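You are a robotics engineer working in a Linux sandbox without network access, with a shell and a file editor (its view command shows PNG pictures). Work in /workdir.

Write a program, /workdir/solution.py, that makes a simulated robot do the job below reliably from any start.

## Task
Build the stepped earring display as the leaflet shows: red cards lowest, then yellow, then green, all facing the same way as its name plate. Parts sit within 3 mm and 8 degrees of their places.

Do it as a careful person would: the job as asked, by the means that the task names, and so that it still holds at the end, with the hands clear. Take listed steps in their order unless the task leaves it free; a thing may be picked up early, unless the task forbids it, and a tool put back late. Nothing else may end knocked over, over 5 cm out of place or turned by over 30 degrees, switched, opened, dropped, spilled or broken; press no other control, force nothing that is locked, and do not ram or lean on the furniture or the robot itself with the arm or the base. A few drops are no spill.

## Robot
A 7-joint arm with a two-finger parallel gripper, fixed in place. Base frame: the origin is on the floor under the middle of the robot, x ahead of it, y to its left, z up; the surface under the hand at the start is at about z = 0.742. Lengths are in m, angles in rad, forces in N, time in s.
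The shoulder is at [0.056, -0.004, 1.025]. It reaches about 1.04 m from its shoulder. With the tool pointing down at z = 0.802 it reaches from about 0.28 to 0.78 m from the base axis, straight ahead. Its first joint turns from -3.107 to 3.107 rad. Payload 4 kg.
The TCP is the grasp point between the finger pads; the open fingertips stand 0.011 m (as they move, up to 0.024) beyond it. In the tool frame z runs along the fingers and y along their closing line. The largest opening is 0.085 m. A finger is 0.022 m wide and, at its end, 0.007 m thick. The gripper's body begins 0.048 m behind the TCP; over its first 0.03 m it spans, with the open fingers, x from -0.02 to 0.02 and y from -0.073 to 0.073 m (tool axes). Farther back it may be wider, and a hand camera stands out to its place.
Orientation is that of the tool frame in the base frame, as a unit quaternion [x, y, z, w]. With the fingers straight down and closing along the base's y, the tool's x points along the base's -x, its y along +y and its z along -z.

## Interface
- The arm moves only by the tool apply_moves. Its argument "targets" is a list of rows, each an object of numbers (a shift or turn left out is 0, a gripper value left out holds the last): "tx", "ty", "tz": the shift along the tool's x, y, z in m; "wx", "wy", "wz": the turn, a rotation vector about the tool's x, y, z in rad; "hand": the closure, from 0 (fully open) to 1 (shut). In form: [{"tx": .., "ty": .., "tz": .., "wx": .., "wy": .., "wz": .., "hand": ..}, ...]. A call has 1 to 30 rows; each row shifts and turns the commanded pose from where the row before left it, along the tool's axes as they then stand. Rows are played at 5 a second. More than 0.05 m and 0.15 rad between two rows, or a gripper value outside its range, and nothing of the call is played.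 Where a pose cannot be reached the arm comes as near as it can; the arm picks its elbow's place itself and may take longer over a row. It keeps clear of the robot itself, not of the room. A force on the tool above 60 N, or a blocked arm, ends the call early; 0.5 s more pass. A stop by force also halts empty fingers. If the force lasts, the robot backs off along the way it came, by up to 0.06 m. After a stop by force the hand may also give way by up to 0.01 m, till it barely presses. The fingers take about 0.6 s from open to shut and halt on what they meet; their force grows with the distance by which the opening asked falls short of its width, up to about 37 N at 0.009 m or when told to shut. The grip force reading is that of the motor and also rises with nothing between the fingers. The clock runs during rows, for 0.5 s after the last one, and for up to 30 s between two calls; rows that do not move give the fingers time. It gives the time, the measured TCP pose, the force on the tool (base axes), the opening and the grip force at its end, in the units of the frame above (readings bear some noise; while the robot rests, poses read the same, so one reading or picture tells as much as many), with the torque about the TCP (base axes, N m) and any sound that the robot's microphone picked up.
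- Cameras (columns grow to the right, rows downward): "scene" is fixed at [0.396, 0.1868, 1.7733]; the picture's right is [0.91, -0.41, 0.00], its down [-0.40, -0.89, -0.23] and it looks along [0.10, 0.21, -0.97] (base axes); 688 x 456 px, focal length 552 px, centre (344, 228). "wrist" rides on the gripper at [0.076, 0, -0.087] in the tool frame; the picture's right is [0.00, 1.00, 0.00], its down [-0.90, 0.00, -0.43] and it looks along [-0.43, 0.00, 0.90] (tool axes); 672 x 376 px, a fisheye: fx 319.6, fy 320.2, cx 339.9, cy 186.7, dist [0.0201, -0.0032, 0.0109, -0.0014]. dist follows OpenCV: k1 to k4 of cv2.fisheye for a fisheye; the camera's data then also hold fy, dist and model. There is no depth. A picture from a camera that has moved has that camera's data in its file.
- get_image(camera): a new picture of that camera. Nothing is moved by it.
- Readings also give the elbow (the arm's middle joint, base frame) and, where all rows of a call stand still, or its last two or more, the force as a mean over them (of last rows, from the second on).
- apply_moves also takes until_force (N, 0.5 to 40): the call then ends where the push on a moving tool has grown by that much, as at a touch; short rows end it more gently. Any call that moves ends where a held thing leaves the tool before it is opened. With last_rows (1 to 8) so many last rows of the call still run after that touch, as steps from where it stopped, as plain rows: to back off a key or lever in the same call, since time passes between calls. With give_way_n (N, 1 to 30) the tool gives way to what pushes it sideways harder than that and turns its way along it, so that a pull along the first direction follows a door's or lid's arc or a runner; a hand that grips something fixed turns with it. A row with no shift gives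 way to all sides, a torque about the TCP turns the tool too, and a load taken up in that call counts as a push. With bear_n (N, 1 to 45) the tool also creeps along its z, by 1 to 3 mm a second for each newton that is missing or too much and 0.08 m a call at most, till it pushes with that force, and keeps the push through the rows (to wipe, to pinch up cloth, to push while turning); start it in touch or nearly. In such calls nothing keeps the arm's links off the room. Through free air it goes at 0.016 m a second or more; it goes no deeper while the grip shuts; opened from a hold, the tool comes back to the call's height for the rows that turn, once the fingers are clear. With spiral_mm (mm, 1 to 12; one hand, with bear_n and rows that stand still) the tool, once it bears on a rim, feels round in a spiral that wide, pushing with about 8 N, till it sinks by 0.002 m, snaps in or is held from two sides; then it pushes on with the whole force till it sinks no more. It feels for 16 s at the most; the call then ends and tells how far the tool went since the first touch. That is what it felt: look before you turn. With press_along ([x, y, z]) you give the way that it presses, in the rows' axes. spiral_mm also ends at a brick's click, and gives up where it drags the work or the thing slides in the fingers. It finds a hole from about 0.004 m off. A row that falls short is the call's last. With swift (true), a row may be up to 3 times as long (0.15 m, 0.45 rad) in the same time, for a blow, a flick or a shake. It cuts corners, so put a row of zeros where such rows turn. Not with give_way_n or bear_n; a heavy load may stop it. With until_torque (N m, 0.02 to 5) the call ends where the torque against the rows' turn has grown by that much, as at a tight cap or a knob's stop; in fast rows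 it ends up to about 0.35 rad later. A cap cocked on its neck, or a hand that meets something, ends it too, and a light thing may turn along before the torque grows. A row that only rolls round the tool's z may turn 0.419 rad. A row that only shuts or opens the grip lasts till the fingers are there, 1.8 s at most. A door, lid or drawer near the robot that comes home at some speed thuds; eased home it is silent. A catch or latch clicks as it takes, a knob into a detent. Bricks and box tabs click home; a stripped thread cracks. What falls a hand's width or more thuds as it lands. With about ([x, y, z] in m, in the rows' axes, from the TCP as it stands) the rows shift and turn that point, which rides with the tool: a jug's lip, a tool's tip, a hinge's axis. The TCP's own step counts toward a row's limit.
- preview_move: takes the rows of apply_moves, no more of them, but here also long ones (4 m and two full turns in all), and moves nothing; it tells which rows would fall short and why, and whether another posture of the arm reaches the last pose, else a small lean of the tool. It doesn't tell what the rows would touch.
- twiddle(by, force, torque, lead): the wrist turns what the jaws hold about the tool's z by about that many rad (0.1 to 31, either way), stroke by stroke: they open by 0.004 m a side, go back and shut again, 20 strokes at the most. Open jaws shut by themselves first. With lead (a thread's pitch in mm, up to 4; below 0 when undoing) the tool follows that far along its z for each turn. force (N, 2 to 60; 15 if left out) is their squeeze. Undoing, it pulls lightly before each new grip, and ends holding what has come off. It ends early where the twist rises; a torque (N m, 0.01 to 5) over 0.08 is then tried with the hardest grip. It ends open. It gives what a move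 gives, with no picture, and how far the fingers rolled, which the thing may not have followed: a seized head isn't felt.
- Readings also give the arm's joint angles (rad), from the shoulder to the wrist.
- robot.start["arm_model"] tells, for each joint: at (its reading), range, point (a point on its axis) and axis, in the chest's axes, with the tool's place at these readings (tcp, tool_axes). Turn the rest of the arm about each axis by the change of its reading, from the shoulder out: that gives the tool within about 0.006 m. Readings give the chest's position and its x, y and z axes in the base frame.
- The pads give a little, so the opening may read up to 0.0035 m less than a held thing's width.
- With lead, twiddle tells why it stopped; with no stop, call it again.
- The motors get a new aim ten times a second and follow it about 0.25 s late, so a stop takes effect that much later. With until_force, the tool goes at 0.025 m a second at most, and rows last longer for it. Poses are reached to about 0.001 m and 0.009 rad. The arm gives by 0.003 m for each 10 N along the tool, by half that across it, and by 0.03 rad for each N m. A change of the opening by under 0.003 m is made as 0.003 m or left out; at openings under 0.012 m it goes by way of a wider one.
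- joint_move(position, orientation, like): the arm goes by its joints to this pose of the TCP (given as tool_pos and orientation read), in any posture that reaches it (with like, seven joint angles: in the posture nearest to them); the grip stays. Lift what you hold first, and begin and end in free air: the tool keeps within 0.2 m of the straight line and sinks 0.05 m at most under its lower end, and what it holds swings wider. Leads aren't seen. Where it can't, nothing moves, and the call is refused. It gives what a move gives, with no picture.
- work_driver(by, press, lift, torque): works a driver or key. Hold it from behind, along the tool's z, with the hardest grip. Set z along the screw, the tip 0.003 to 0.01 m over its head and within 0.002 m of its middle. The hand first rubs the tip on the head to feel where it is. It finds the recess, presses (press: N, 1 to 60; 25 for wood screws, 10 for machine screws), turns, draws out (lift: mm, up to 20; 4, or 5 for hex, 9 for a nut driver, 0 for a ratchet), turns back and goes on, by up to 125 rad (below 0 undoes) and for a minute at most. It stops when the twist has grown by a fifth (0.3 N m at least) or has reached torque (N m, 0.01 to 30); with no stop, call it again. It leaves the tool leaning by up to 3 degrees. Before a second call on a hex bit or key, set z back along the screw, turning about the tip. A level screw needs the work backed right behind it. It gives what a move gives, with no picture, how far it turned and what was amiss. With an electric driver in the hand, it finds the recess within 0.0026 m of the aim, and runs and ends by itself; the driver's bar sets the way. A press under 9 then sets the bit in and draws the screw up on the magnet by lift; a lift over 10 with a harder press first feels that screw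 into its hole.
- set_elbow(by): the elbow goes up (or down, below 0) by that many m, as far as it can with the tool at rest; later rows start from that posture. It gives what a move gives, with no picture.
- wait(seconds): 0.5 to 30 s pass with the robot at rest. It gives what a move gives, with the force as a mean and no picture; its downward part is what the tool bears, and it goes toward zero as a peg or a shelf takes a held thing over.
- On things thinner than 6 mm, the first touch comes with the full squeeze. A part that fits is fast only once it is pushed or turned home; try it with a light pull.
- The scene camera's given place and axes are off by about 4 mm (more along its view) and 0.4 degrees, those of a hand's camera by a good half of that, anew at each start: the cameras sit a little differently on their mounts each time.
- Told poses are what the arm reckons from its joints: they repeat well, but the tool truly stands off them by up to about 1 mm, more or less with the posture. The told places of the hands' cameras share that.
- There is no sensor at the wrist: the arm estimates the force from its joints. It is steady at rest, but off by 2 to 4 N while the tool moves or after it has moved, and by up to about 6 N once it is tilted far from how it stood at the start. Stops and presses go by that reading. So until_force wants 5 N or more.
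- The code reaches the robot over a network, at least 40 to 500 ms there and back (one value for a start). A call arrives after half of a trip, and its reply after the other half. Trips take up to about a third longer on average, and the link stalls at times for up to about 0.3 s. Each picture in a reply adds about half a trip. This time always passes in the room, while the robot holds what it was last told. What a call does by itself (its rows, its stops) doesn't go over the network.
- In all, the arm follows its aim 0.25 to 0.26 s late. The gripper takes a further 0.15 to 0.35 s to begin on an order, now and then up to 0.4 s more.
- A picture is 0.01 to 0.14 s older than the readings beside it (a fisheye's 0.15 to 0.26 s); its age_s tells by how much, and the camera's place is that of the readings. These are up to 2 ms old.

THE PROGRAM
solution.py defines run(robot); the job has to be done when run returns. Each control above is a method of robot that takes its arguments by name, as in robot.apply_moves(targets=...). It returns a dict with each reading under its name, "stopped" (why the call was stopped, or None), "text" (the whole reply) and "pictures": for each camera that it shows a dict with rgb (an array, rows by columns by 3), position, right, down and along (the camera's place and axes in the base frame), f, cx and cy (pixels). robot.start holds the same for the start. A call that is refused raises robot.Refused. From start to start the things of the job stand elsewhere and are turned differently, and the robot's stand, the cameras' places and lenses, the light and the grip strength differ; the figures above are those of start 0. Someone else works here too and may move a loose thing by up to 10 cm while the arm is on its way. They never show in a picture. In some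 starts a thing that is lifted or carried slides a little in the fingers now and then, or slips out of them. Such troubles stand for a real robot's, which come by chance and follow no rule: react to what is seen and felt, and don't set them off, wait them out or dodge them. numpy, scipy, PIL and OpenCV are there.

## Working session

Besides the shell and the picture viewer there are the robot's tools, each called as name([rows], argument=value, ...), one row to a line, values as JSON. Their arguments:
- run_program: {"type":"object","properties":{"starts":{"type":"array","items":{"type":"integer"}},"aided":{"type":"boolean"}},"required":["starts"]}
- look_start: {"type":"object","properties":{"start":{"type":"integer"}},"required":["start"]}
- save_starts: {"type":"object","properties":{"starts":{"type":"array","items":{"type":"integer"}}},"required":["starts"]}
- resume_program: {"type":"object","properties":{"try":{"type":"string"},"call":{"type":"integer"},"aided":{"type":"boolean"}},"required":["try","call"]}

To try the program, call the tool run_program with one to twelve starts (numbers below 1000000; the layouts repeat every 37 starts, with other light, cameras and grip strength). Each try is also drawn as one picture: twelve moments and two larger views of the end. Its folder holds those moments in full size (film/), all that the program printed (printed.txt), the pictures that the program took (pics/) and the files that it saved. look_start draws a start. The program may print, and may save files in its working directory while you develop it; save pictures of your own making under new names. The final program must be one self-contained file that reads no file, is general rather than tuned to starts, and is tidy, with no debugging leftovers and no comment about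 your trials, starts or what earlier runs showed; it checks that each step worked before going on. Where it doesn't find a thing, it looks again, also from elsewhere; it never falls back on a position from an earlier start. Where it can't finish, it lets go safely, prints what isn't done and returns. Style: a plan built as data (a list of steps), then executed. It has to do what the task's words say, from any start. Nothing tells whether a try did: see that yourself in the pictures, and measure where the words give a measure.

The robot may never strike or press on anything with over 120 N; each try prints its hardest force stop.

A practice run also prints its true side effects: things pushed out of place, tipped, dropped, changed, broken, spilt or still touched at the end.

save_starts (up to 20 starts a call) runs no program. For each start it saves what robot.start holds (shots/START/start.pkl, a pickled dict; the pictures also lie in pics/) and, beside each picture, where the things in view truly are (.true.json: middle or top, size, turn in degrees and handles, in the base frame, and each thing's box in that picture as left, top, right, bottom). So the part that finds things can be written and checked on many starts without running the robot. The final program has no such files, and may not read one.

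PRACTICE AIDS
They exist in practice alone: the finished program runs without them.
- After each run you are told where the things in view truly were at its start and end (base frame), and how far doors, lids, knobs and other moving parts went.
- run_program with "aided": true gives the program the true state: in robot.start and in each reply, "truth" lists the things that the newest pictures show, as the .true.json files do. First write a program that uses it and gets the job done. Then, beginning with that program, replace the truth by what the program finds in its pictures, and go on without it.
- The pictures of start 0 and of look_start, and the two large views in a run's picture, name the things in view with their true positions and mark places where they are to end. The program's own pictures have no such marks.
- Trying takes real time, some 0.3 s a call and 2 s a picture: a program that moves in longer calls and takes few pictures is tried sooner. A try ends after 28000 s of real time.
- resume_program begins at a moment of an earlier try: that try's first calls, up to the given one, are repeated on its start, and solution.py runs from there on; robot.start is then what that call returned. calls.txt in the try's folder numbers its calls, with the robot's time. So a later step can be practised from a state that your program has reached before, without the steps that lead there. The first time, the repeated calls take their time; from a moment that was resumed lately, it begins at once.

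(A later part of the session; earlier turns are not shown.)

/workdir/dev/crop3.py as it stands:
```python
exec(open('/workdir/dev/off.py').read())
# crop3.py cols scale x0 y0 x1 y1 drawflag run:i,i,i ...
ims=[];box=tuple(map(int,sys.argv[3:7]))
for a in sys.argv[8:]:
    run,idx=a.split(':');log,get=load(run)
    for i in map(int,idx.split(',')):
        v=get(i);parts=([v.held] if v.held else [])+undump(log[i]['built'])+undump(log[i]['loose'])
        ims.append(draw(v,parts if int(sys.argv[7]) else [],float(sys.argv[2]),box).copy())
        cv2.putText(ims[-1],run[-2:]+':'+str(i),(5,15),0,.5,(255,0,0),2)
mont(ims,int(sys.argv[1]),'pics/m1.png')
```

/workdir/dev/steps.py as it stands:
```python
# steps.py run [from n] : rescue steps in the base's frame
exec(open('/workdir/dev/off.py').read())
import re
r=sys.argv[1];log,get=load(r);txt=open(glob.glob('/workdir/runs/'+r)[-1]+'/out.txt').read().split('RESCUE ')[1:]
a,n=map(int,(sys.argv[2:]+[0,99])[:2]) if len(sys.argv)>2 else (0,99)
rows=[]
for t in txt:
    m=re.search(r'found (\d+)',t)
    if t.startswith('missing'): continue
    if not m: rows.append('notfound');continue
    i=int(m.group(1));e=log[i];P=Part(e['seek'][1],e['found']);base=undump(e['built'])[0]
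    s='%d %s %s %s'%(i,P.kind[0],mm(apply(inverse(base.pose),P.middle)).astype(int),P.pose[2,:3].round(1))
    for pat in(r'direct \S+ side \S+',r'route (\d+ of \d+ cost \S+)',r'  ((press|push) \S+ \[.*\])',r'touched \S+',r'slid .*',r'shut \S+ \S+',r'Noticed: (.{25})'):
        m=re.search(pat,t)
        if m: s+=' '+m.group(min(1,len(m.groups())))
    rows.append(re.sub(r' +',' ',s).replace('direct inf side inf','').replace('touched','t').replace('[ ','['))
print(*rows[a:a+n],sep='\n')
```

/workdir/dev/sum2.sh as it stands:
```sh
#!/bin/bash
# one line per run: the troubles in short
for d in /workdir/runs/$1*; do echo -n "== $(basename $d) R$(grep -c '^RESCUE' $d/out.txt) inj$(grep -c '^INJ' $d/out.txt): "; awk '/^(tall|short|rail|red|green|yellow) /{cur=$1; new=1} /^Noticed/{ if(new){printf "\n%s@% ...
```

View /workdir/pics/m1.png

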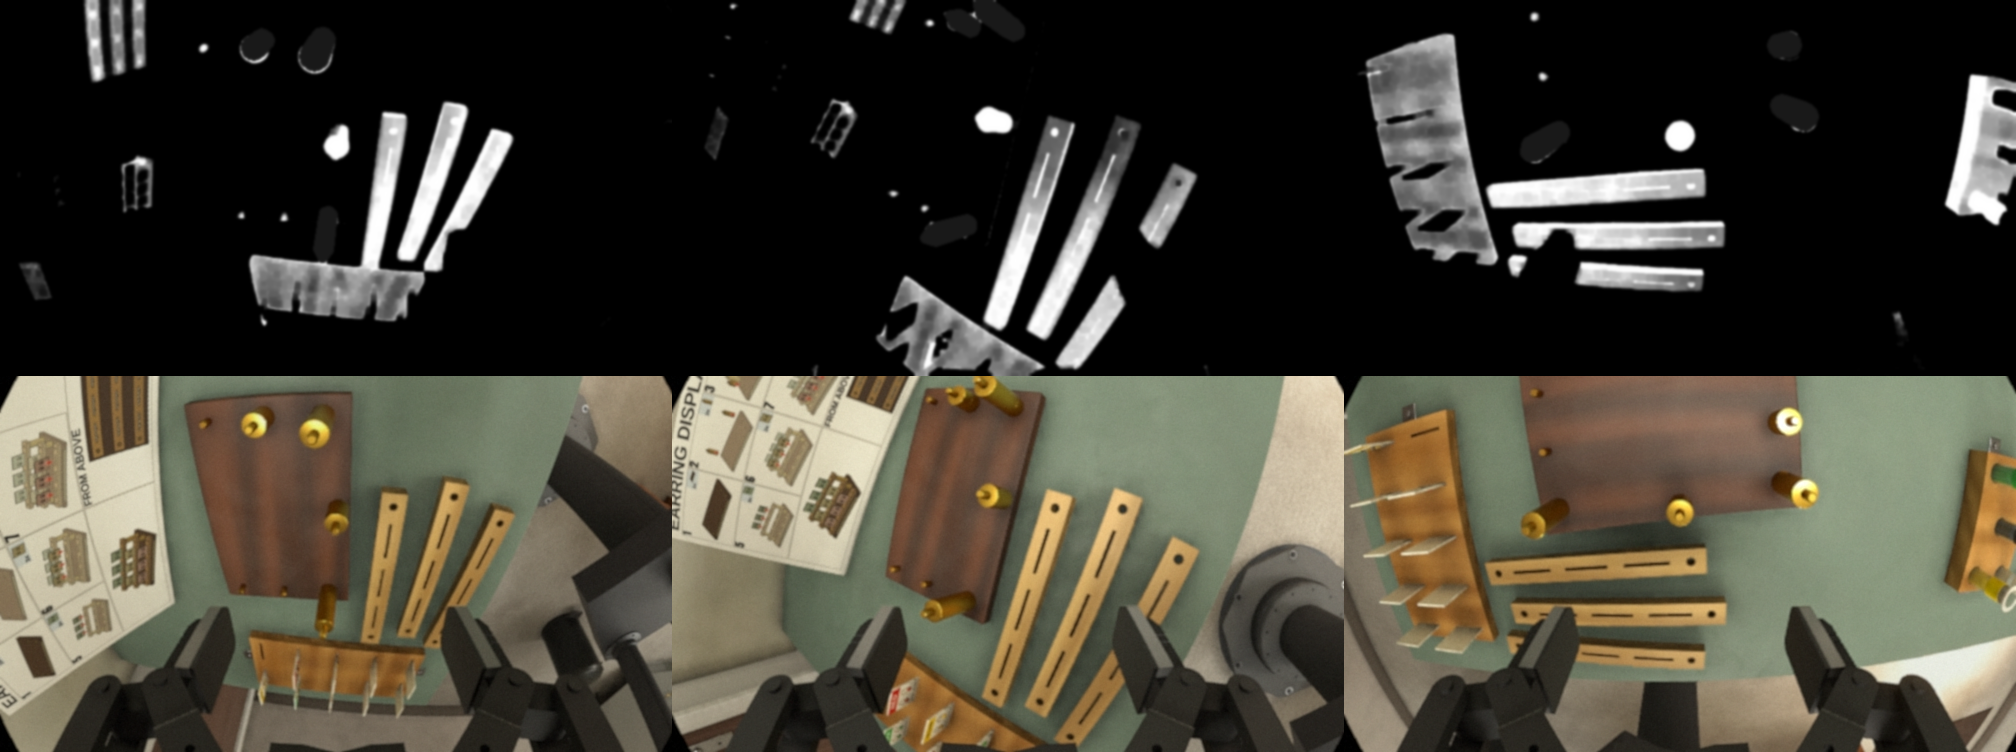

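```bash
cd /workdir && cat > dev/brief.sh <<'E'
#!/bin/bash
# brief.sh RUN from n
grep -v "^  part\|^  display\|^  held\|^  down\|^  shut\|CHECK\|a rail is miss\|^LEAN\|^mount\|  stock" runs/$1/out.txt | sed -E 's/^(  fallen[^|]*)\|.*/\1/; /^  fallen -?0\.[0-2]/d; s/^( PLACED [0-9]+) \[.*\]/\1/' | tr -s ' ' | cut -c1-90 | awk '/^ /{printf "%s;",$0;next}{printf "\n%s",$0}' | cat -n | tr -s ' \t' ' ' | tail -n +$2 | head -$3 | cut -c1-${4:-260}
E
chmod +x dev/brief.sh; dev/brief.sh 051_start233 44 22; echo; dev/brief.sh 051_start243 1 40 200
```

```text
 44 Noticed: the fallen short post cannot be picked up. PLACED 322 -0.03 -0.11;
 45 RESCUE short post 2242.4 fallen 0.57 z31 [ 0.06 -0.05 1. ]; found 327 [514.4 366.5 768.5]; direct 8.2 side 4.7; set down [540.7 218. 768.1] [-0.71 0. -0.71] [-0. 0. 1.]; touched 0.9;
 46 RESCUE short post 2313.6 fallen 0.75 z16 [-0. 0. 1.]; found 333 [531.4 234.4 752.9]; take cost 0.5 pitch 0 lean 0.0 0.0; PLACED 340 0.68 0.77;
 47 rail [0. 0. 0.05] 2377.9 take cost 3.7 pitch 0 lean 0.0 0.0;
 48 INJECTED 3 [554.5 423.2 875.5]
 49 Noticed: the part has slipped out of the fingers. PLACED 352 0.23 0.45;
 50 RESCUE rail 2460.7 fallen 0.76 z62 [ 0.24 -0. 0.97]; found 357 [528. 390. 799.6]; direct 10.2 side 6.9; set down [460.7 298. 767.1] [ 0.35 0. -0.94] [ 0. -0. 1.]; touched 1.9;
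 51 RESCUE rail 2549.3 fallen 0.96 z9 [ 0. -0.02 1. ]; found 363 [508.8 270.9 746.4]; take cost 4.5 pitch -7 lean 0.0 0.0;
 52 INJECTED 13 [493.5 360.7 881.7]
 53 Noticed: the part has slipped out of the fingers. PLACED 374 0.26 0.37;
 54 RESCUE rail 2666.3 fallen 0.97 z20 [ 0.08 -0.11 0.99]; found 379 [486.3 306.9 757.5]; direct 4.1 side 1.7;
 55 Noticed: the fingers have met something beside the rail. PLACED 387 0.23 0.39;
 56 RESCUE rail 2778.0 fallen 0.98 z18 [ 0.07 -0.12 0.99]; found 392 [526.4 246. 755.7]; direct 3.8 side 1.2; PLACED 397 0.91 0.89;
 57 green card [-0.06 0.06 0.08] 2860.9 take cost 0.0 pitch 0 lean 0.2 0.0; PLACED 404 0.30 0.27;
 58 Noticed: the green card is not seen in its seat. PLACED 412 0.10 0.00;
 59 RESCUE green card 2966.2 fallen 0.70 z45 [0. 0.01 1. ]; found 417 [563. 340.7 782.4]; direct 5.3 side 15.1; route 12 of 60 cost 6.90 [-42. -72. 0.];
 60 Noticed: the fingers cannot get at the fallen green card. PLACED 425 0.11 -0.26;
 61 RESCUE green card 3054.8 fallen 0.67 z45 [-0.01 0.04 1. ]; found 430 [563. 340.4 782.3]; direct 8.8 side 17.8; route 10 of 59 cost 7.01 [-36. -60. 0.];
 62 Noticed: the fingers cannot get at the fallen green card. PLACED 438 0.11 -0.21;
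 63 RESCUE green card 3143.1 fallen 0.73 z45 [-0. 0.04 1. ]; found 443 [562.9 340.7 782.3]; direct 8.4 side 17.8; route 12 of 60 cost 6.99 [-42. -72. 0.];
 64 Noticed: the fingers cannot get at the fallen green card. PLACED 451 0.15 0.00; take cost 0.0 pitch -0 lean 0.2 0.1; PLACED 458 0.25 0.43;
 65 Noticed: the green card is not seen in its seat. PLACED 466 0.05 -0.28; take cost 1.0 pitch -28 lean 2.8 0.1; PLACED 473 0.07 0.04;

 1 
 2 plate 1.7231277227401733 1.7231277227401733
 3 tall post [-0.1 0.06 0.02] 48.5 take cost 0.0 pitch 0 lean 0.0 0.0;
 4 INJECTED 1 [513. 356.4 832.5]
 5 Noticed: the part has slipped out of the fingers. PLACED 21 -0.14 -0.17; take cost 0.0 pitch -0 lean 0.0 0.0;
 6 INJECTED 6 [440.8 482. 858. ]
 7 Noticed: the part has slipped out of the fingers. PLACED 32 -0.13 -0.14;
 8 RESCUE tall post 216.5 fallen 0.77 z46 [-0. -0. 1.]; found 37 [462.6 453.5 776.1]; direct 0.0 side 0.0; PLACED 42 0.62 0.64;
 9 tall post [0.1 0.06 0.02] 278.3 take cost 0.1 pitch -7 lean 0.0 0.0; PLACED 49 0.59 0.60;
 10 short post [-0.1 0. 0.02] 319.2 take cost 0.5 pitch -0 lean 0.0 0.0;
 11 INJECTED 2 [345.4 493.1 867.2]
 12 Noticed: the part has slipped out of the fingers. PLACED 61 0.67 0.66;
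 13 short post [0.1 0. 0.02] 387.4 take cost 0.7 pitch -7 lean 0.0 0.0;
 14 INJECTED 8 [493.1 191.2 827.5]
 15 Noticed: the part has slipped out of the fingers. PLACED 72 -0.00 -0.09;
 16 RESCUE short post 471.0 fallen 0.65 z12 [ 0.44 -0.9 0. ]; found 77 [538.5 172.1 741.4]; direct inf side 0.7; set down [542.7 213.3 754.2] [ 0.87 0. -0.5 ] [0. 0. 1.]; touched 0.5;
 17 RESCUE short post 534.3 fallen 0.82 z16 [ 0.01 -0. 1. ]; found 83 [551.7 199.7 745.2]; take cost 0.5 pitch -0 lean 0.0 0.0; PLACED 90 0.59 0.79;
 18 rail [ 0. -0.06 0.02] 596.3 take cost 6.0 pitch -7 lean 0.0 0.0; PLACED 97 0.93 0.90;
 19 rail [0. 0. 0.05] 640.8 take cost 1.2 pitch -14 lean 0.0 0.0; PLACED 104 0.93 0.92;
 20 rail [0. 0.06 0.08] 681.9 take cost 0.6 pitch -21 lean 0.0 0.0;
 21 INJECTED 16 [369.7 402.6 867.2]
 22 Noticed: the part has slipped out of the fingers. PLACED 115 0.12 0.13;
 23 RESCUE rail 766.1 fallen 0.64 z25 [-0. 0. -1.]; fallen 0.43 z20 [ 0.04 -0.5 0.86]; fallen 0.38 z9 [ 0. -0.01 -1. ]; fallen 0.62 z25 [-0. -0.03 1. ]; fallen 0.70 z25 [-0.01 -0.02 1. ]; fallen 0.67 
 24 Noticed: the fingers have met something beside the rail. PLACED 141 0.10 0.06;
 25 RESCUE rail 999.1 fallen 0.54 z26 [-0. -0. 1.]; fallen 0.48 z49 [ 0.14 -0.45 0.88]; fallen 0.39 z9 [ 0. -0.02 -1. ]; fallen 0.52 z22 [0.01 0.11 0.99]; fallen 0.68 z55 [-0.01 -0.06 1. ]; fallen 0.4
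 26 Noticed: the arm fell short of its goal. PLACED 181 0.13 0.10;
 27 RESCUE rail 1337.2 fallen 0.74 z26 [ 0. -0. 1.]; found 186 [373.5 377. 755.4]; direct 2.3 side 3.6;
 28 Noticed: the fingers have met something beside the rail. PLACED 194 0.12 0.16;
 29 RESCUE rail 1458.6 fallen 0.78 z26 [-0. 0. 1.]; found 199 [373.3 377. 755.5]; direct 2.3 side 3.7;
 30 Noticed: the part has slipped out of the fingers. PLACED 207 0.12 0.05;
 31 RESCUE rail 1577.4 fallen 0.78 z26 [-0. 0. 1.]; found 212 [373.3 377. 755.5]; direct 2.3 side 3.7;
 32 Noticed: the part has slipped out of the fingers.
 33 Noticed: 6 attempts have failed.
 34 green card [-0.06 0.06 0.08] 1640.2
 35 green card [0. 0.06 0.08] 1642.5
 36 green card [0.06 0.06 0.08] 1644.8
 37 yellow card [-0.06 0. 0.05] 1647.1
 38 yellow card [0. 0. 0.05] 1649.4
 39 yellow card [0.06 0. 0.05] 1651.7
 40 red card [-0.06 -0.06 0.02] 1654.0
```

```bash
cd /workdir && python dev/crop3.py 3 1 0 0 672 376 1 051_start233:348,397,408 051_start243:195,197,199
```

```text
(no output)
```

View /workdir/pics/m1.png

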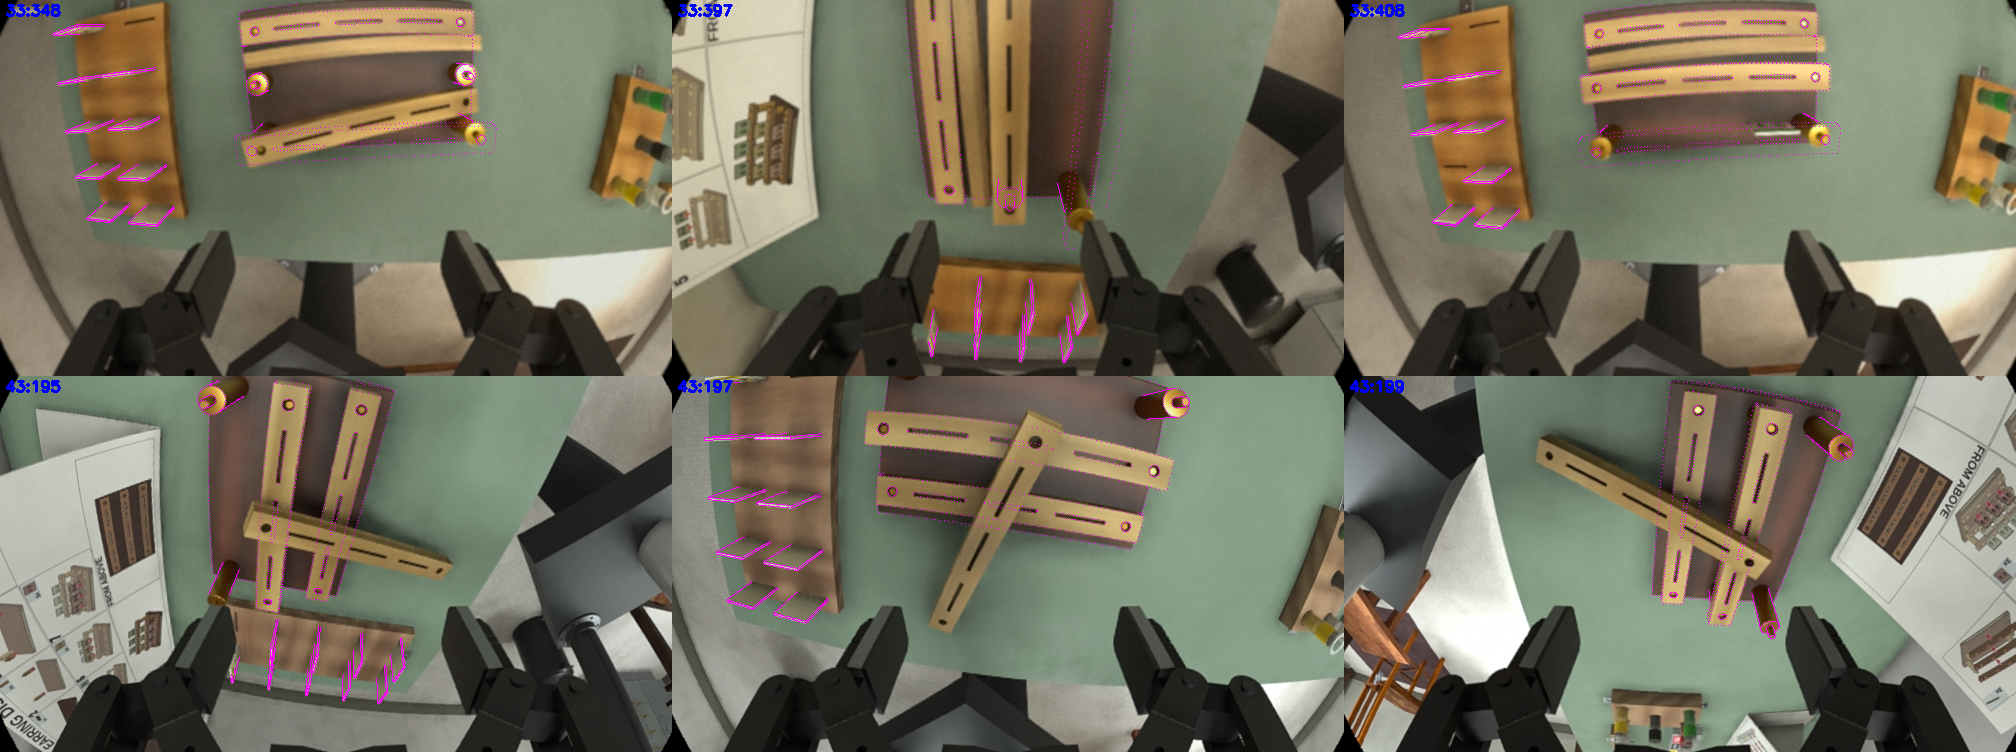

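```bash
cd /workdir && dev/sum2.sh 043; dev/sum2.sh 046; dev/sum2.sh 050; for r in 235 246 225; do echo == $r; python dev/steps.py 051_start$r 0 40 | cut -c1-130; done
```

```text
== 043_start114 R0 inj0:  The display is built.;
== 043_start116 R0 inj0:  The display is built.;
== 043_start117 R4 inj0:  rail@70; DROP; yellow@130; DROP; red@253; metx3; a red card is off its place.; Not done:;
== 043_start118 R12 inj0:  rail@57; DROP; green@109; DROP; green@131; metx4; the arm fell short of its goal.; met; FAIL; red@249; met; green@271; the arm fell short of its goal.; noslidex5; FAIL; met; green@374; noslidex6; FAIL; met; Not done:;
== 043_start119 R8 inj0:  red@175; DROP; missedx2; met; a red card is off its place.; met; a red card is off its place.; met; a yellow card is off its place, a red card is off its place.; Not done:;
== 043_start124 R0 inj0:  The display is built.;
== 043_start128 R0 inj0:  red@193; metx3; Not done:;
== 043_start135 R0 inj0:  red@209; metx3; Not done:;
== 043_start137 R0 inj0:  red@212; metx2; The display is built.;
== 043_start138 R0 inj0:  The display is built.;
== 043_start139 R21 inj0:  short@34; DROPx2; green@157; DROP; yellow@237; DROP; yellow@297; DROP; yellow@311; the arm fell short of its goal.x2; The display is built.;
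== 043_start140 R0 inj0:  red@214; metx2; a yellow card is off its place.; met; a red card is off its place.; Not done:;
== 046_start151 R0 inj0:  rail@58; DROP; The display is built.;
== 046_start153 R2 inj0:  rail@73; DROP; yellow@196; noseatx2; DROP; The display is built.;
== 046_start154 R0 inj0:  rail@56; moved; The display is built.;
== 046_start155 R0 inj0:  The display is built.;
== 046_start156 R0 inj0:  The display is built.;
== 046_start161 R0 inj0: 
== 046_start165 R0 inj0:  The display is built.;
== 046_start166 R0 inj0:  The display is built.;
== 046_start170 R0 inj0:  The display is built.;
== 046_start171 R0 inj0:  The display is built.;
== 046_start172 R0 inj0:  The display is built.;
== 046_start174 R13 inj0:  tall@10; DROPx2; the part has met something on its way down.x4; FAIL; tall@58; the part has met something on its way down.x6; FAIL; short@79; the part has met something on its way down.x5; DROP; FAIL; rail@123; rail@125; green@127; green@129; green@131; yellow@133; yellow@135; yellow@137; red@143; DROP; red@198; green@285; DROP; The display is built.;
== 050_start188 R0 inj0:  green@103; DROP; red@173; DROP; The display is built.;
== 050_start190 R0 inj0:  rail@80; moved; The display is built.;
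== 050_start191 R26 inj0:  green@111; DROP; notfound; missedx4; FAIL; red@401; green@422; missed; noslide; notfoundx2; noslide; missed; FAIL; green@576; missed; notfoundx3; missedx2; FAIL; Not done:;
== 050_start192 R27 inj0:  rail@80; moved; green@110; DROP; yellow@151; DROP; red@241; DROP; noslidex3; red@282; noslidex6; FAIL; red@364; noslidex6; FAIL; red@446; noslidex6; FAIL; Not done:;
== 050_start198 R16 inj0:  short@63; noseat; DROP; nopickx4; FAIL; rail@107; yellow@150; yellow@152; yellow@154; red@214; short@221; nopickx6; FAIL; rail@259; yellow@261; yellow@263; yellow@265; short@297; nopickx6; FAIL; rail@335; yellow@337; yellow@339; yellow@341; Not done:;
== 050_start202 R0 inj0:  The display is built.;
== 050_start207 R0 inj0:  The display is built.;
== 050_start209 R4 inj0:  tall@12; DROPx2; rail@105; moved; The display is built.;
== 050_start212 R0 inj0:  The display is built.;
== 050_start214 R16 inj0:  rail@56; moved; green@99; DROP; noslidex3; yellow@225; DROP; The display is built.;
== 050_start217 R0 inj0:  rail@68; moved; The display is built.;
== 050_start220 R0 inj0:  The display is built.;
== 235
90 g [-26 27 83] [-0.2 0.8 -0.6] direct 166.9 side inf 3 of 94 cost 2.43 push 3.5 [-38.9 -9.3 -0. ] slid 31.7 stopped
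95 g [-28 -10 64] [-0. 1. -0.] direct 20.1 side inf 43 of 68 cost 1.21 press 1.3 [-81.5 -88.1 0. ] t -1.4 slid 120.6 
100 g [-11 -31 45] [-0. 0.4 -0.9] direct inf side 9.2 30 of 62 cost 2.30 push 0.0 [-38.5 -10.9 -0. ] slid 39.9 
105 g [-10 -55 34] [-0. -1. 0.]  37 of 68 cost 0.88 press 1.1 [-70.1 -97.4 -509.9] t -1.9 slid 120.4 
110 g [20 -105 12] [-0. -0.9 0.3]  53 of 53 cost 0.42 push 0.0 [14.5 -47.9 0. ] slid 50.3 
115 g [59 -112 10] [-0. -1. 0.3]  47 of 47 cost 0.38 push 0.0 [13.4 -48.2 0. ] slid 50.3 
120 g [83 -120 0] [0. -1. -0.]  42 of 42 cost 0.31 press 0.2 [-66. -180. 3141.6] t -0.2 slid 191.3 
125 g [238 -228 0] [0. -1. -0.] direct 46.1 side inf press 0.8 [-42.8 -11.2 236.6] t 0.5 slid 43.4 
130 g [239 -271 0] [0. -1. -0.] direct 0.0 side inf shut 2.2 2.4 the part has slipped out 
144 g [198 61 21] [-1. 0. 0.] direct inf side 0.0 t 0.3 shut 2.2 2.4
150 g [223 -103 0] [-0. -1. -0.]  29 of 29 cost 0.21 press 0.0 [-108. -42. 2879.8] t -1.9 slid 114.5 
155 g [274 -143 0] [-0. -1. -0.] direct 143.7 side inf 25 of 25 cost 0.18 press 0.0 [-84. 18. 2879.8] t 0.2 slid 85.7 
160 g [237 -215 0] [0. -1. -0.] direct 47.7 side inf 3 of 3 cost 0.02 press 0.0 [0. 0. 785.4] t 0.6 slid 0.5 
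165 g [240 -217 -1] [0. -1. -0.] direct 47.4 side inf 3 of 3 cost 0.02 press 0.0 [0. 6. 523.6] t 1.0 slid 6.5 
170 g [239 -216 0] [0. -1. -0.] direct 47.6 side inf press 0.7 [-52.2 -13.9 563.2] t 0.1 slid 52.3 
175 g [239 -270 0] [0. -1. -0.] direct 0.0 side inf shut 2.2 2.4 the part has slipped out 
214 y [-319 8 17] [-0. 1. -0.] direct 110.1 side inf 30 of 141 cost 1.80 press 0.2 [110. -47.8 0. ] t -0.3 slid 119.1 
219 y [-263 81 12] [-0. 0.9 0.3] direct 80.9 side inf 12 of 120 cost 1.06 push 0.1 [39. 9. 0.] slid 39.7 
224 y [-262 97 4] [-0.1 1. -0. ] direct 131.8 side inf 6 of 117 cost 2.45 press 0.7 [36. -30. 0.] t 0.1 slid 47.2 
229 y [-253 104 3] [-0.1 1. 0. ] direct 140.8 side inf 7 of 114 cost 1.02 press 0.7 [24. -42. 0.] t -0.6 slid 48.7 
234 y [-216 115 1] [-0. 1. -0.] direct 144.8 side inf 8 of 108 cost 0.82 press 1.3 [-12. -48. 0.] t -1.1 slid 49.4 
239 y [-174 92 1] [-0. 1. 0.] direct 140.8 side inf 33 of 100 cost 0.75 press 1.0 [-198. -78. 0.] t -0.6 slid 212.7 
244 y [-149 -110 1] [-0. 1. -0.] direct 140.8 side inf 10 of 67 cost 0.44 press 0.5 [-18. -60. 0.] t -0.7 slid 61.9 
249 y [-97 -143 1] [-0. 1. -0.] direct 113.4 side inf 57 of 57 cost 0.34 press 0.6 [6. -342. 0.] t -0.8 slid 342.3 
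254 y [221 -224 1] [0. 1. -0.] direct 42.8 side inf press 0.8 [-44.4 -11.9 -24.6] t -0.5 slid 45.3 
259 y [222 -269 1] [-0. 1. -0.] direct 0.3 side inf shut 2.2 2.4 the part has slipped out 
353 r [-110 -96 11] [0. 0.9 0.3]  7 of 76 cost 0.86 push 2.1 [-38.6 -10.5 -0. ] slid 40.0 
358 r [-105 -103 11] [-0. 1. 0.3]  17 of 73 cost 0.57 push 0.3 [13.3 -48.2 0. ] slid 50.0 
363 r [-83 -110 1] [-0. 1. 0.]  4 of 69 cost 0.79 press 0.6 [-24. -18. 0.] t -0.6 slid 29.4 
368 r [-72 -136 1] [0. 1. 0.]  65 of 65 cost 0.41 press 0.6 [0. -318. 3141.6] t -0.8 slid 318.2 
373 r [231 -222 1] [-0. 1. -0.] direct 43.0 side inf press 0.8 [-46. -12.3 95.5] t -0.6 slid 47.3 
378 r [231 -270 1] [-0. 1. -0.] direct 0.3 side inf
384 r [231 -270 1] [0. 1. 0.] direct 139.7 side inf 11 of 19 cost 0.54 press 0.8 [42. 6. -1047.2] t -0.6 slid 38.7 
389 r [235 -229 1] [0. 1. 0.]  10 of 10 cost 0.08 press 0.2 [6. 0. -2356.2] t -0.7 slid 6.2 
394 r [227 -216 1] [-0. 1. 0.] direct 111.9 side inf 8 of 8 cost 0.06 press 0.0 [-6. -12. 1570.8] t -0.7 slid 12.2 
399 r [241 -227 1] [-0. 1. -0.] direct 40.1 side inf 4 of 4 cost 0.03 press 0.0 [0. 6. 785.4] t -0.6 slid 6.3 
404 r [240 -226 1] [-0. 1. -0.] direct 40.5 side inf 4 of 4 cost 0.03 press 0.0 [0. 6. 785.4] t -0.7 slid 6.3 
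409 r [238 -228 1] [-0. 1. -0.] direct 40.6 side inf 3 of 3 cost 0.03 press 0.0 [6. 6. 523.6] t -0.9 slid 8.7 
414 r [235 -226 1] [-0. 1. -0.] direct 43.0 side inf press 0.7 [-42.5 -11.3 515. ] t -0.3 slid 42.1 
419 r [235 -268 1] [-0. 1. -0.] direct 0.3 side inf
== 246
107 g [-213 -17 16] [-0. -1. -0.]  12 of 151 cost 4.41 press 2.8 [-66. 72. 0.] t -0.3 slid 97.6 
112 g [-220 -19 16] [-0. -1. -0.]  3 of 150 cost 4.34 the fingers cannot get at
125 g [-220 -19 16] [-0. -1. -0.]  3 of 150 cost 4.26 the fingers cannot get at
138 g [-220 -19 16] [0. -1. -0.]  4 of 150 cost 4.34 the fingers cannot get at
169 g [-247 -80 16] [-0. -1. -0.]  110 of 110 cost 1.98 press 0.1 [61.9 -102.8 -549.3] t -0.5 slid 120.8 
174 g [-150 -111 12] [-0.3 -0.9 -0.1]  95 of 95 cost 0.84 push 0.0 [25.5 -30.8 0. ] slid 40.0 
179 g [-140 -114 0] [-0. -1. -0.]  93 of 93 cost 0.75 press 0.3 [294. -492. -2879.8] t -0.3 slid 573.4 
184 g [407 -298 0] [0. -1. -0.] direct 46.8 side inf press 1.3 [-45.8 -39.7 -190.3] t 0.1 slid 60.1 
189 g [397 -356 0] [0. -1. -0.] direct 0.2 side inf shut 2.5 2.4
200 g [-218 -18 17] [0. -1. -0.]  9 of 152 cost 3.70 press 3.1 [-30. 54. 0.] t -0.3 slid 61.5 
205 g [-272 2 17] [0. -1. -0.]  9 of 145 cost 3.13 press 2.6 [-36. 24. -785.4] t -0.6 slid 46.7 
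210 g [-313 0 12] [0.3 -1. -0.2]  10 of 135 cost 2.63 press 1.2 [-54. -24. -261.8] t 2.9 slid 57.6 
215 g [-320 -7 11] [0.3 -1. -0.1]  15 of 134 cost 2.50 press 1.1 [-84. -54. -261.8] t 3.3 slid 97.7 
220 g [-323 -8 10] [0.3 -1. -0.1]  17 of 132 cost 2.53 push 1.3 [-26.7 29.8 0. ] slid 39.4 
225 g [-324 -8 10] [0.2 -1. -0.1]  17 of 132 cost 2.53 push 0.5 [-38.1 -32.3 -0. ] slid 50.0 
230 g [-332 -10 1] [-0. -1. -0.]  18 of 133 cost 3.22 press 0.7 [-108. -96. 0.] t -0.5 slid 144.6 
235 g [-354 -148 1] [0. -1. 0.]  8 of 116 cost 2.06 press 0.2 [-18. -36. 523.6] t -0.7 slid 40.4 
240 g [-346 -185 1] [0. -1. -0.]  11 of 108 cost 1.83 press 0.2 [12. -42. 1047.2] t -0.6 slid 44.1 
245 g [-315 -210 1] [0. -1. -0.]  7 of 98 cost 1.56 press 0.2 [24. -42. 0.] t -0.0 slid 47.7 
250 g [-302 -217 1] [0. -1. -0.]  6 of 96 cost 1.50 press 0.2 [30. -36. 0.] t -0.3 slid 46.3 
255 g [-291 -232 1] [0. -1. -0.] direct 24.5 side inf 19 of 97 cost 1.72 press 0.3 [96. -72. -523.6] t 0.1 slid 120.3 
260 g [-202 -236 1] [0. -1. -0.] direct 30.2 side inf 16 of 83 cost 0.80 press 0.4 [78. -42. 785.4] t -0.2 slid 88.3 
265 g [-120 -221 1] [0. -1. -0.] direct 44.5 side inf 67 of 67 cost 0.55 press 1.4 [348. -402. 0.] t -0.0 slid 531.5 
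270 g [396 -311 0] [-0. -1. -0.] direct 44.6 side inf press 1.1 [-35.2 -30.2 134.5] t -0.1 slid 45.7 
275 g [388 -355 1] [0. -1. -0.] direct 0.2 side inf shut 2.5 2.4 the part has slipped out 
289 g [379 -242 0] [-0. -1. -0.] direct 103.4 side inf 14 of 14 cost 0.10 press 2.5 [-24. -66. -785.4] t -0.0 slid 14.3 stopped
294 g [382 -256 0] [-0. -1. 0.] direct 82.5 side inf 11 of 11 cost 0.08 press 2.2 [-18. -54. -523.6] t 0.1 slid 52.6 
299 g [402 -307 0] [-0. -1. -0.] direct 45.6 side inf press 1.2 [-38.9 -33.4 68.4] t -0.4 slid 51.1 
304 g [394 -356 1] [0. -1. -0.] direct 0.2 side inf shut 2.5 2.4 the part has slipped out 
318 g [234 -65 1] [0. 1. -0.] direct 138.3 side inf 50 of 50 cost 0.32 press 1.9 [-30. -294. -261.8] t -1.2 slid 294.2 
323 g [398 -306 1] [0. 1. -0.] direct 41.4 side inf press 1.1 [-39. -33.5 24.7] t -0.8 slid 51.2 
328 g [389 -356 1] [-0. 1. -0.] direct 0.2 side inf shut 2.5 2.4 the part has slipped out 
364 y [-196 117 5] [-0. -1. -0.1]  4 of 172 cost 5.40 press 2.1 [12. 24. 0.] t -0.4 slid 26.8 
369 y [-196 121 4] [-0. -1. -0.1]  4 of 172 cost 5.45 push 0.8 [-35.2 35.5 0. ] slid 50.3 
374 y [-243 126 1] [-0. -1. -0.]  2 of 166 cost 4.99 press 1.5 [6. 12. 0.] t -0.8 slid 12.9 
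379 y [-246 138 1] [-0. -1. 0.]  9 of 164 cost 4.66 press 1.5 [-36. 30. -261.8] t -1.0 slid 49.4 
384 y [-289 139 1] [-0. -1. 0.]  4 of 155 cost 4.73 press 1.5 [-24. -6. 0.] t -0.9 slid 24.4 
389 y [-303 119 1] [0. -1. -0.]  3 of 151 cost 4.87 press 1.5 [-18. -6. 0.] t -0.8 slid 18.1 
394 y [-312 104 2] [0. -1. -0.]  33 of 148 cost 4.45 press 5.5 [-198. -174. 0.] t -1.4 slid 98.1 stopped
399 y [-327 12 1] [0. -1. 0.]  21 of 137 cost 3.76 press 1.1 [-126. -108. 0.] t -0.9 slid 164.9 
== 225Traceback (most recent call last):
  File "/workdir/dev/steps.py", line 4, in <module>
    r=sys.argv[1];log,get=load(r);txt=open(glob.glob('/workdir/runs/'+r)[-1]+'/out.txt').read().split('RESCUE ')[1:]
                          ~~~~^^^
  File "<string>", line 23, in load
FileNotFoundError: [Errno 2] No such file or directory: '/workdir/runs/051_start225/log.pkl'
```

```bash
cd /workdir && for r in 223 250 256; do echo == $r; python dev/steps.py 051_start$r 0 60 | cut -c1-125 | awk '{k=$2 $3 $4; if(c[k]++<2)print}' | head -22; done; python dev/crop3.py 5 0.7 86 0 586 376 0 051_start228:116,157,280,334,370
```

```text
== 223
50 t [85 61 46] [-0. 0. 1.] direct 0.0 side 0.0 shut 21.6 21.6
60 t [39 38 47] [-0. 0. 1.] direct 0.0 side 0.0 shut 21.6 21.6 the part has slipped out 
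123 g [-193 100 5] [-0. 1. 0.1] direct 133.6 side inf 16 of 129 cost 1.69 the fingers cannot get at
136 g [-193 101 5] [-0. 1. 0.1] direct 133.0 side inf 16 of 129 cost 1.69 the fingers cannot get at
149 g [-193 101 5] [-0. 1. 0.1] direct 132.8 side inf 16 of 129 cost 1.68 the fingers cannot get at
173 g [-193 100 4] [-0. 1. 0.1] direct 133.4 side inf 3 of 129 cost 2.02 press 1.3 [12. 6. 261.8] t 0.1 slid 12.5 
178 g [-190 106 3] [-0. 1. 0.] direct 131.8 side inf 15 of 128 cost 1.76 the fingers cannot get at
183 g [-190 106 4] [-0. 1. 0.] direct 131.9 side inf 15 of 128 cost 1.76 the fingers cannot get at
209 g [-190 107 3] [-0. 1. 0.] direct 132.0 side inf 15 of 128 cost 1.75 the fingers cannot get at
248 g [-190 107 3] [-0. 1. 0.] direct 131.3 side inf 15 of 128 cost 1.75 shut 2.3 2.4 the fingers cannot get at
264 y [-190 106 3] [-0. 1. 0.] direct 131.3 side inf 15 of 128 cost 1.75 the fingers cannot get at
277 y [-190 107 4] [-0. 1. 0.] direct 131.7 side inf 15 of 128 cost 1.75 the fingers cannot get at
290 y [-190 107 3] [-0. 1. 0.] direct 130.9 side inf 15 of 128 cost 1.75 the fingers cannot get at
318 y [-191 106 3] [-0. 1. 0.] direct 132.1 side inf 15 of 128 cost 1.75 the fingers cannot get at
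331 y [-190 106 3] [-0. 1. 0.] direct 131.3 side inf 15 of 128 cost 1.75 the fingers cannot get at
== 250
60 s [85 36 32] [0. -0. 1.] direct 1.1 side 2.6 shut 21.6 21.6 the part has slipped out 
120 g [86 32 37] [0.8 0.6 -0. ] direct 22.4 side 25.1 11 of 76 cost 9.92 the fingers cannot get at
133 g [87 32 36] [0.8 0.6 0. ] direct 22.7 side 24.8 11 of 76 cost 9.92 the fingers cannot get at
146 g [86 33 36] [0.8 0.6 0. ] direct 22.5 side 24.2 13 of 77 cost 9.96 the fingers cannot get at
159 g [87 32 36] [0.8 0.6 0. ] direct 22.5 side 24.5 12 of 77 cost 9.92 the fingers cannot get at
172 g [86 32 36] [0.8 0.6 0. ] direct 22.4 side 24.3 11 of 76 cost 9.91 shut 2.4 2.4 the fingers cannot get at
196 y [87 32 36] [-0.8 0.6 0. ]  12 of 79 cost 9.93 the fingers cannot get at
209 y [87 32 36] [-0.8 0.6 -0. ] direct inf side 24.4 15 of 79 cost 9.97 the fingers cannot get at
245 y [87 31 35] [-0.8 0.6 -0. ] direct 72.1 side inf 11 of 77 cost 10.15 the fingers cannot get at
339 r [87 32 36] [0.8 0.6 0. ] direct 25.7 side inf 13 of 78 cost 10.15 the fingers cannot get at
352 r [87 32 35] [0.8 0.6 0. ] direct 25.7 side inf 12 of 78 cost 9.90 the fingers cannot get at
500 g [87 33 34] [0.8 0.6 0. ] direct 24.3 side inf 12 of 78 cost 9.90 the fingers cannot get at
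539 g [87 33 35] [0.8 0.6 0. ] direct 24.3 side inf 13 of 78 cost 9.90 the fingers cannot get at
557 y [87 33 35] [-0.8 0.6 -0. ] direct 74.2 side inf 12 of 78 cost 9.87 the fingers cannot get at
596 y [87 33 35] [-0.8 0.6 -0. ] direct 72.6 side inf 13 of 78 cost 9.91 the fingers cannot get at
627 r [87 33 35] [0.8 0.6 0. ] direct 24.4 side inf 13 of 78 cost 9.93 the fingers cannot get at
640 r [87 33 35] [0.8 0.6 0. ] direct 24.3 side inf 13 of 78 cost 9.90 the fingers cannot get at
== 256
26 t [-18 -32 27] [-1. 0.3 0. ] direct inf side 2.1 t 1.1 shut 21.6 21.6
32 t [267 -169 30] [-0. 0. 1.] shut 21.9 21.6 the part has slipped out 
49 t [-155 12 11] [-0.6 0.8 0. ] direct 10.5 side 3.8 t 0.7 shut 73.7 74.0
55 t [224 -99 11] [-0.2 1. -0. ] direct 5.3 side 0.6 t 1.7 shut 21.9 21.6
61 t [288 -192 30] [-0. -0. 1.] shut 21.9 21.6 the part has slipped out 
97 t [48 139 11] [-0.8 0.6 -0. ] direct 7.1 side 1.6 t 1.1 shut 21.6 21.6
103 t [216 -101 30] [-0. -0. 1.] shut 21.6 21.6 the part has slipped out 
166 g [-92 31 45] [-0. -0.4 0.9]  9 of 99 cost 8.08 push 2.3 [-26.1 42.7 0. ] slid 50.6 
171 g [-94 30 43] [0. -0.5 0.9]  10 of 99 cost 7.68 push 2.3 [30.5 -39.7 0. ] slid 50.4 
176 g [-93 29 43] [-0. -0.5 0.9]  10 of 99 cost 7.66 push 2.2 [30.7 -39.4 0. ] slid 49.9 
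181 g [-94 29 43] [-0. -0.5 0.9]  10 of 99 cost 7.66 push 2.1 [30.8 -39.4 0. ] slid 50.1 
186 g [-94 29 43] [-0. -0.5 0.9]  the fallen green card can
232 g [-93 29 43] [-0. -0.5 0.9]  11 of 99 cost 7.60 push 4.4 [-30.4 39.7 0. ] slid 50.7 
279 g [-93 30 43] [0. -0.5 0.9]  11 of 99 cost 7.60 push 2.9 [-30.1 39.9 0. ] slid 50.3 
284 g [-93 30 43] [0. -0.5 0.9]  11 of 99 cost 7.61 push 2.8 [-30. 40. 0.] slid 50.0 
487 y [-302 -137 17] [-0. -1. -0.] direct 73.1 side inf 8 of 86 cost 1.54 press 0.0 [-48. -42. 0.] t -0.6 slid 63.8 
492 y [-293 -191 11] [-0.4 -0.9 -0. ] direct 91.2 side inf 14 of 79 cost 1.03 press 1.9 [30. -84. 0.] t -0.1 slid 89.4 
497 y [-292 -201 5] [-0.1 -1. 0. ] direct 75.2 side inf 2 of 79 cost 2.01 press 0.1 [-12. -12. 0.] t 0.4 slid 16.6 
502 y [-290 -215 3] [-0.1 -1. -0. ] direct 48.1 side inf 2 of 79 cost 1.26 press 0.2 [-6. -12. 0.] t -0.1 slid 13.6 
507 y [-284 -223 1] [-0. -1. -0.] direct 44.7 side inf 8 of 77 cost 1.00 press 0.4 [36. -42. 261.8] t -0.7 slid 54.7 
512 y [-236 -217 1] [-0. -1. -0.] direct 69.1 side inf 67 of 70 cost 0.64 press 0.5 [258. -360. -1832.6] t -0.6 slid 442.6 
517 y [206 -177 2] [0. -1. -0.] direct 43.9 side inf press 0.5 [-52.6 -31.7 52.2] t -0.7 slid 60.9 
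```

View /workdir/pics/m1.png

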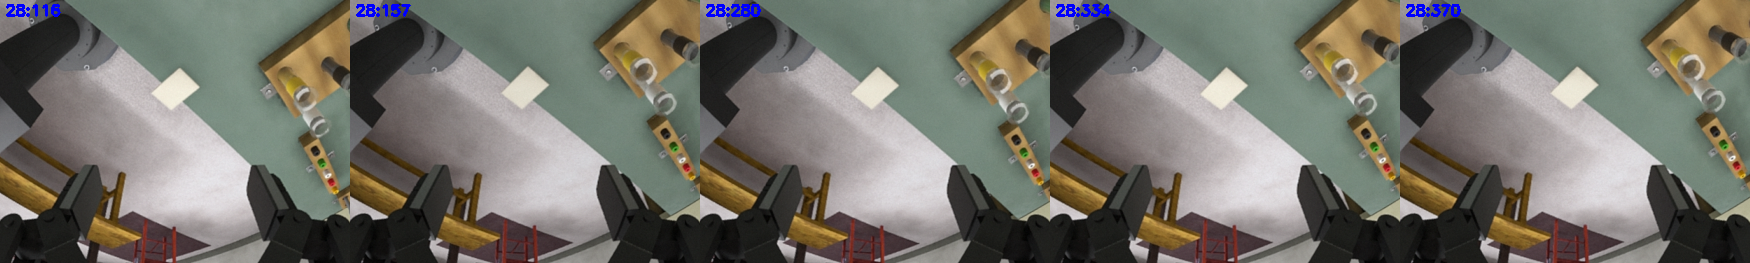

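```bash
cd /workdir && grep below runs/051_start228/out.txt | tr '\n' ';'; python dev/crop3.py 4 0.75 0 0 672 376 0 051_start228:117,158,281,335 051_start223:179,181 051_start250:116,118
```

```text
  below 117 0.0;  below 158 0.0;  below 212 0.9126877901809556;  below 281 0.0;  below 335 0.0;  below 371 0.0;  below 407 0.0;  below 451 0.0;  below 502 0.9494444259575435;  below 609 0.891077992107187;
```

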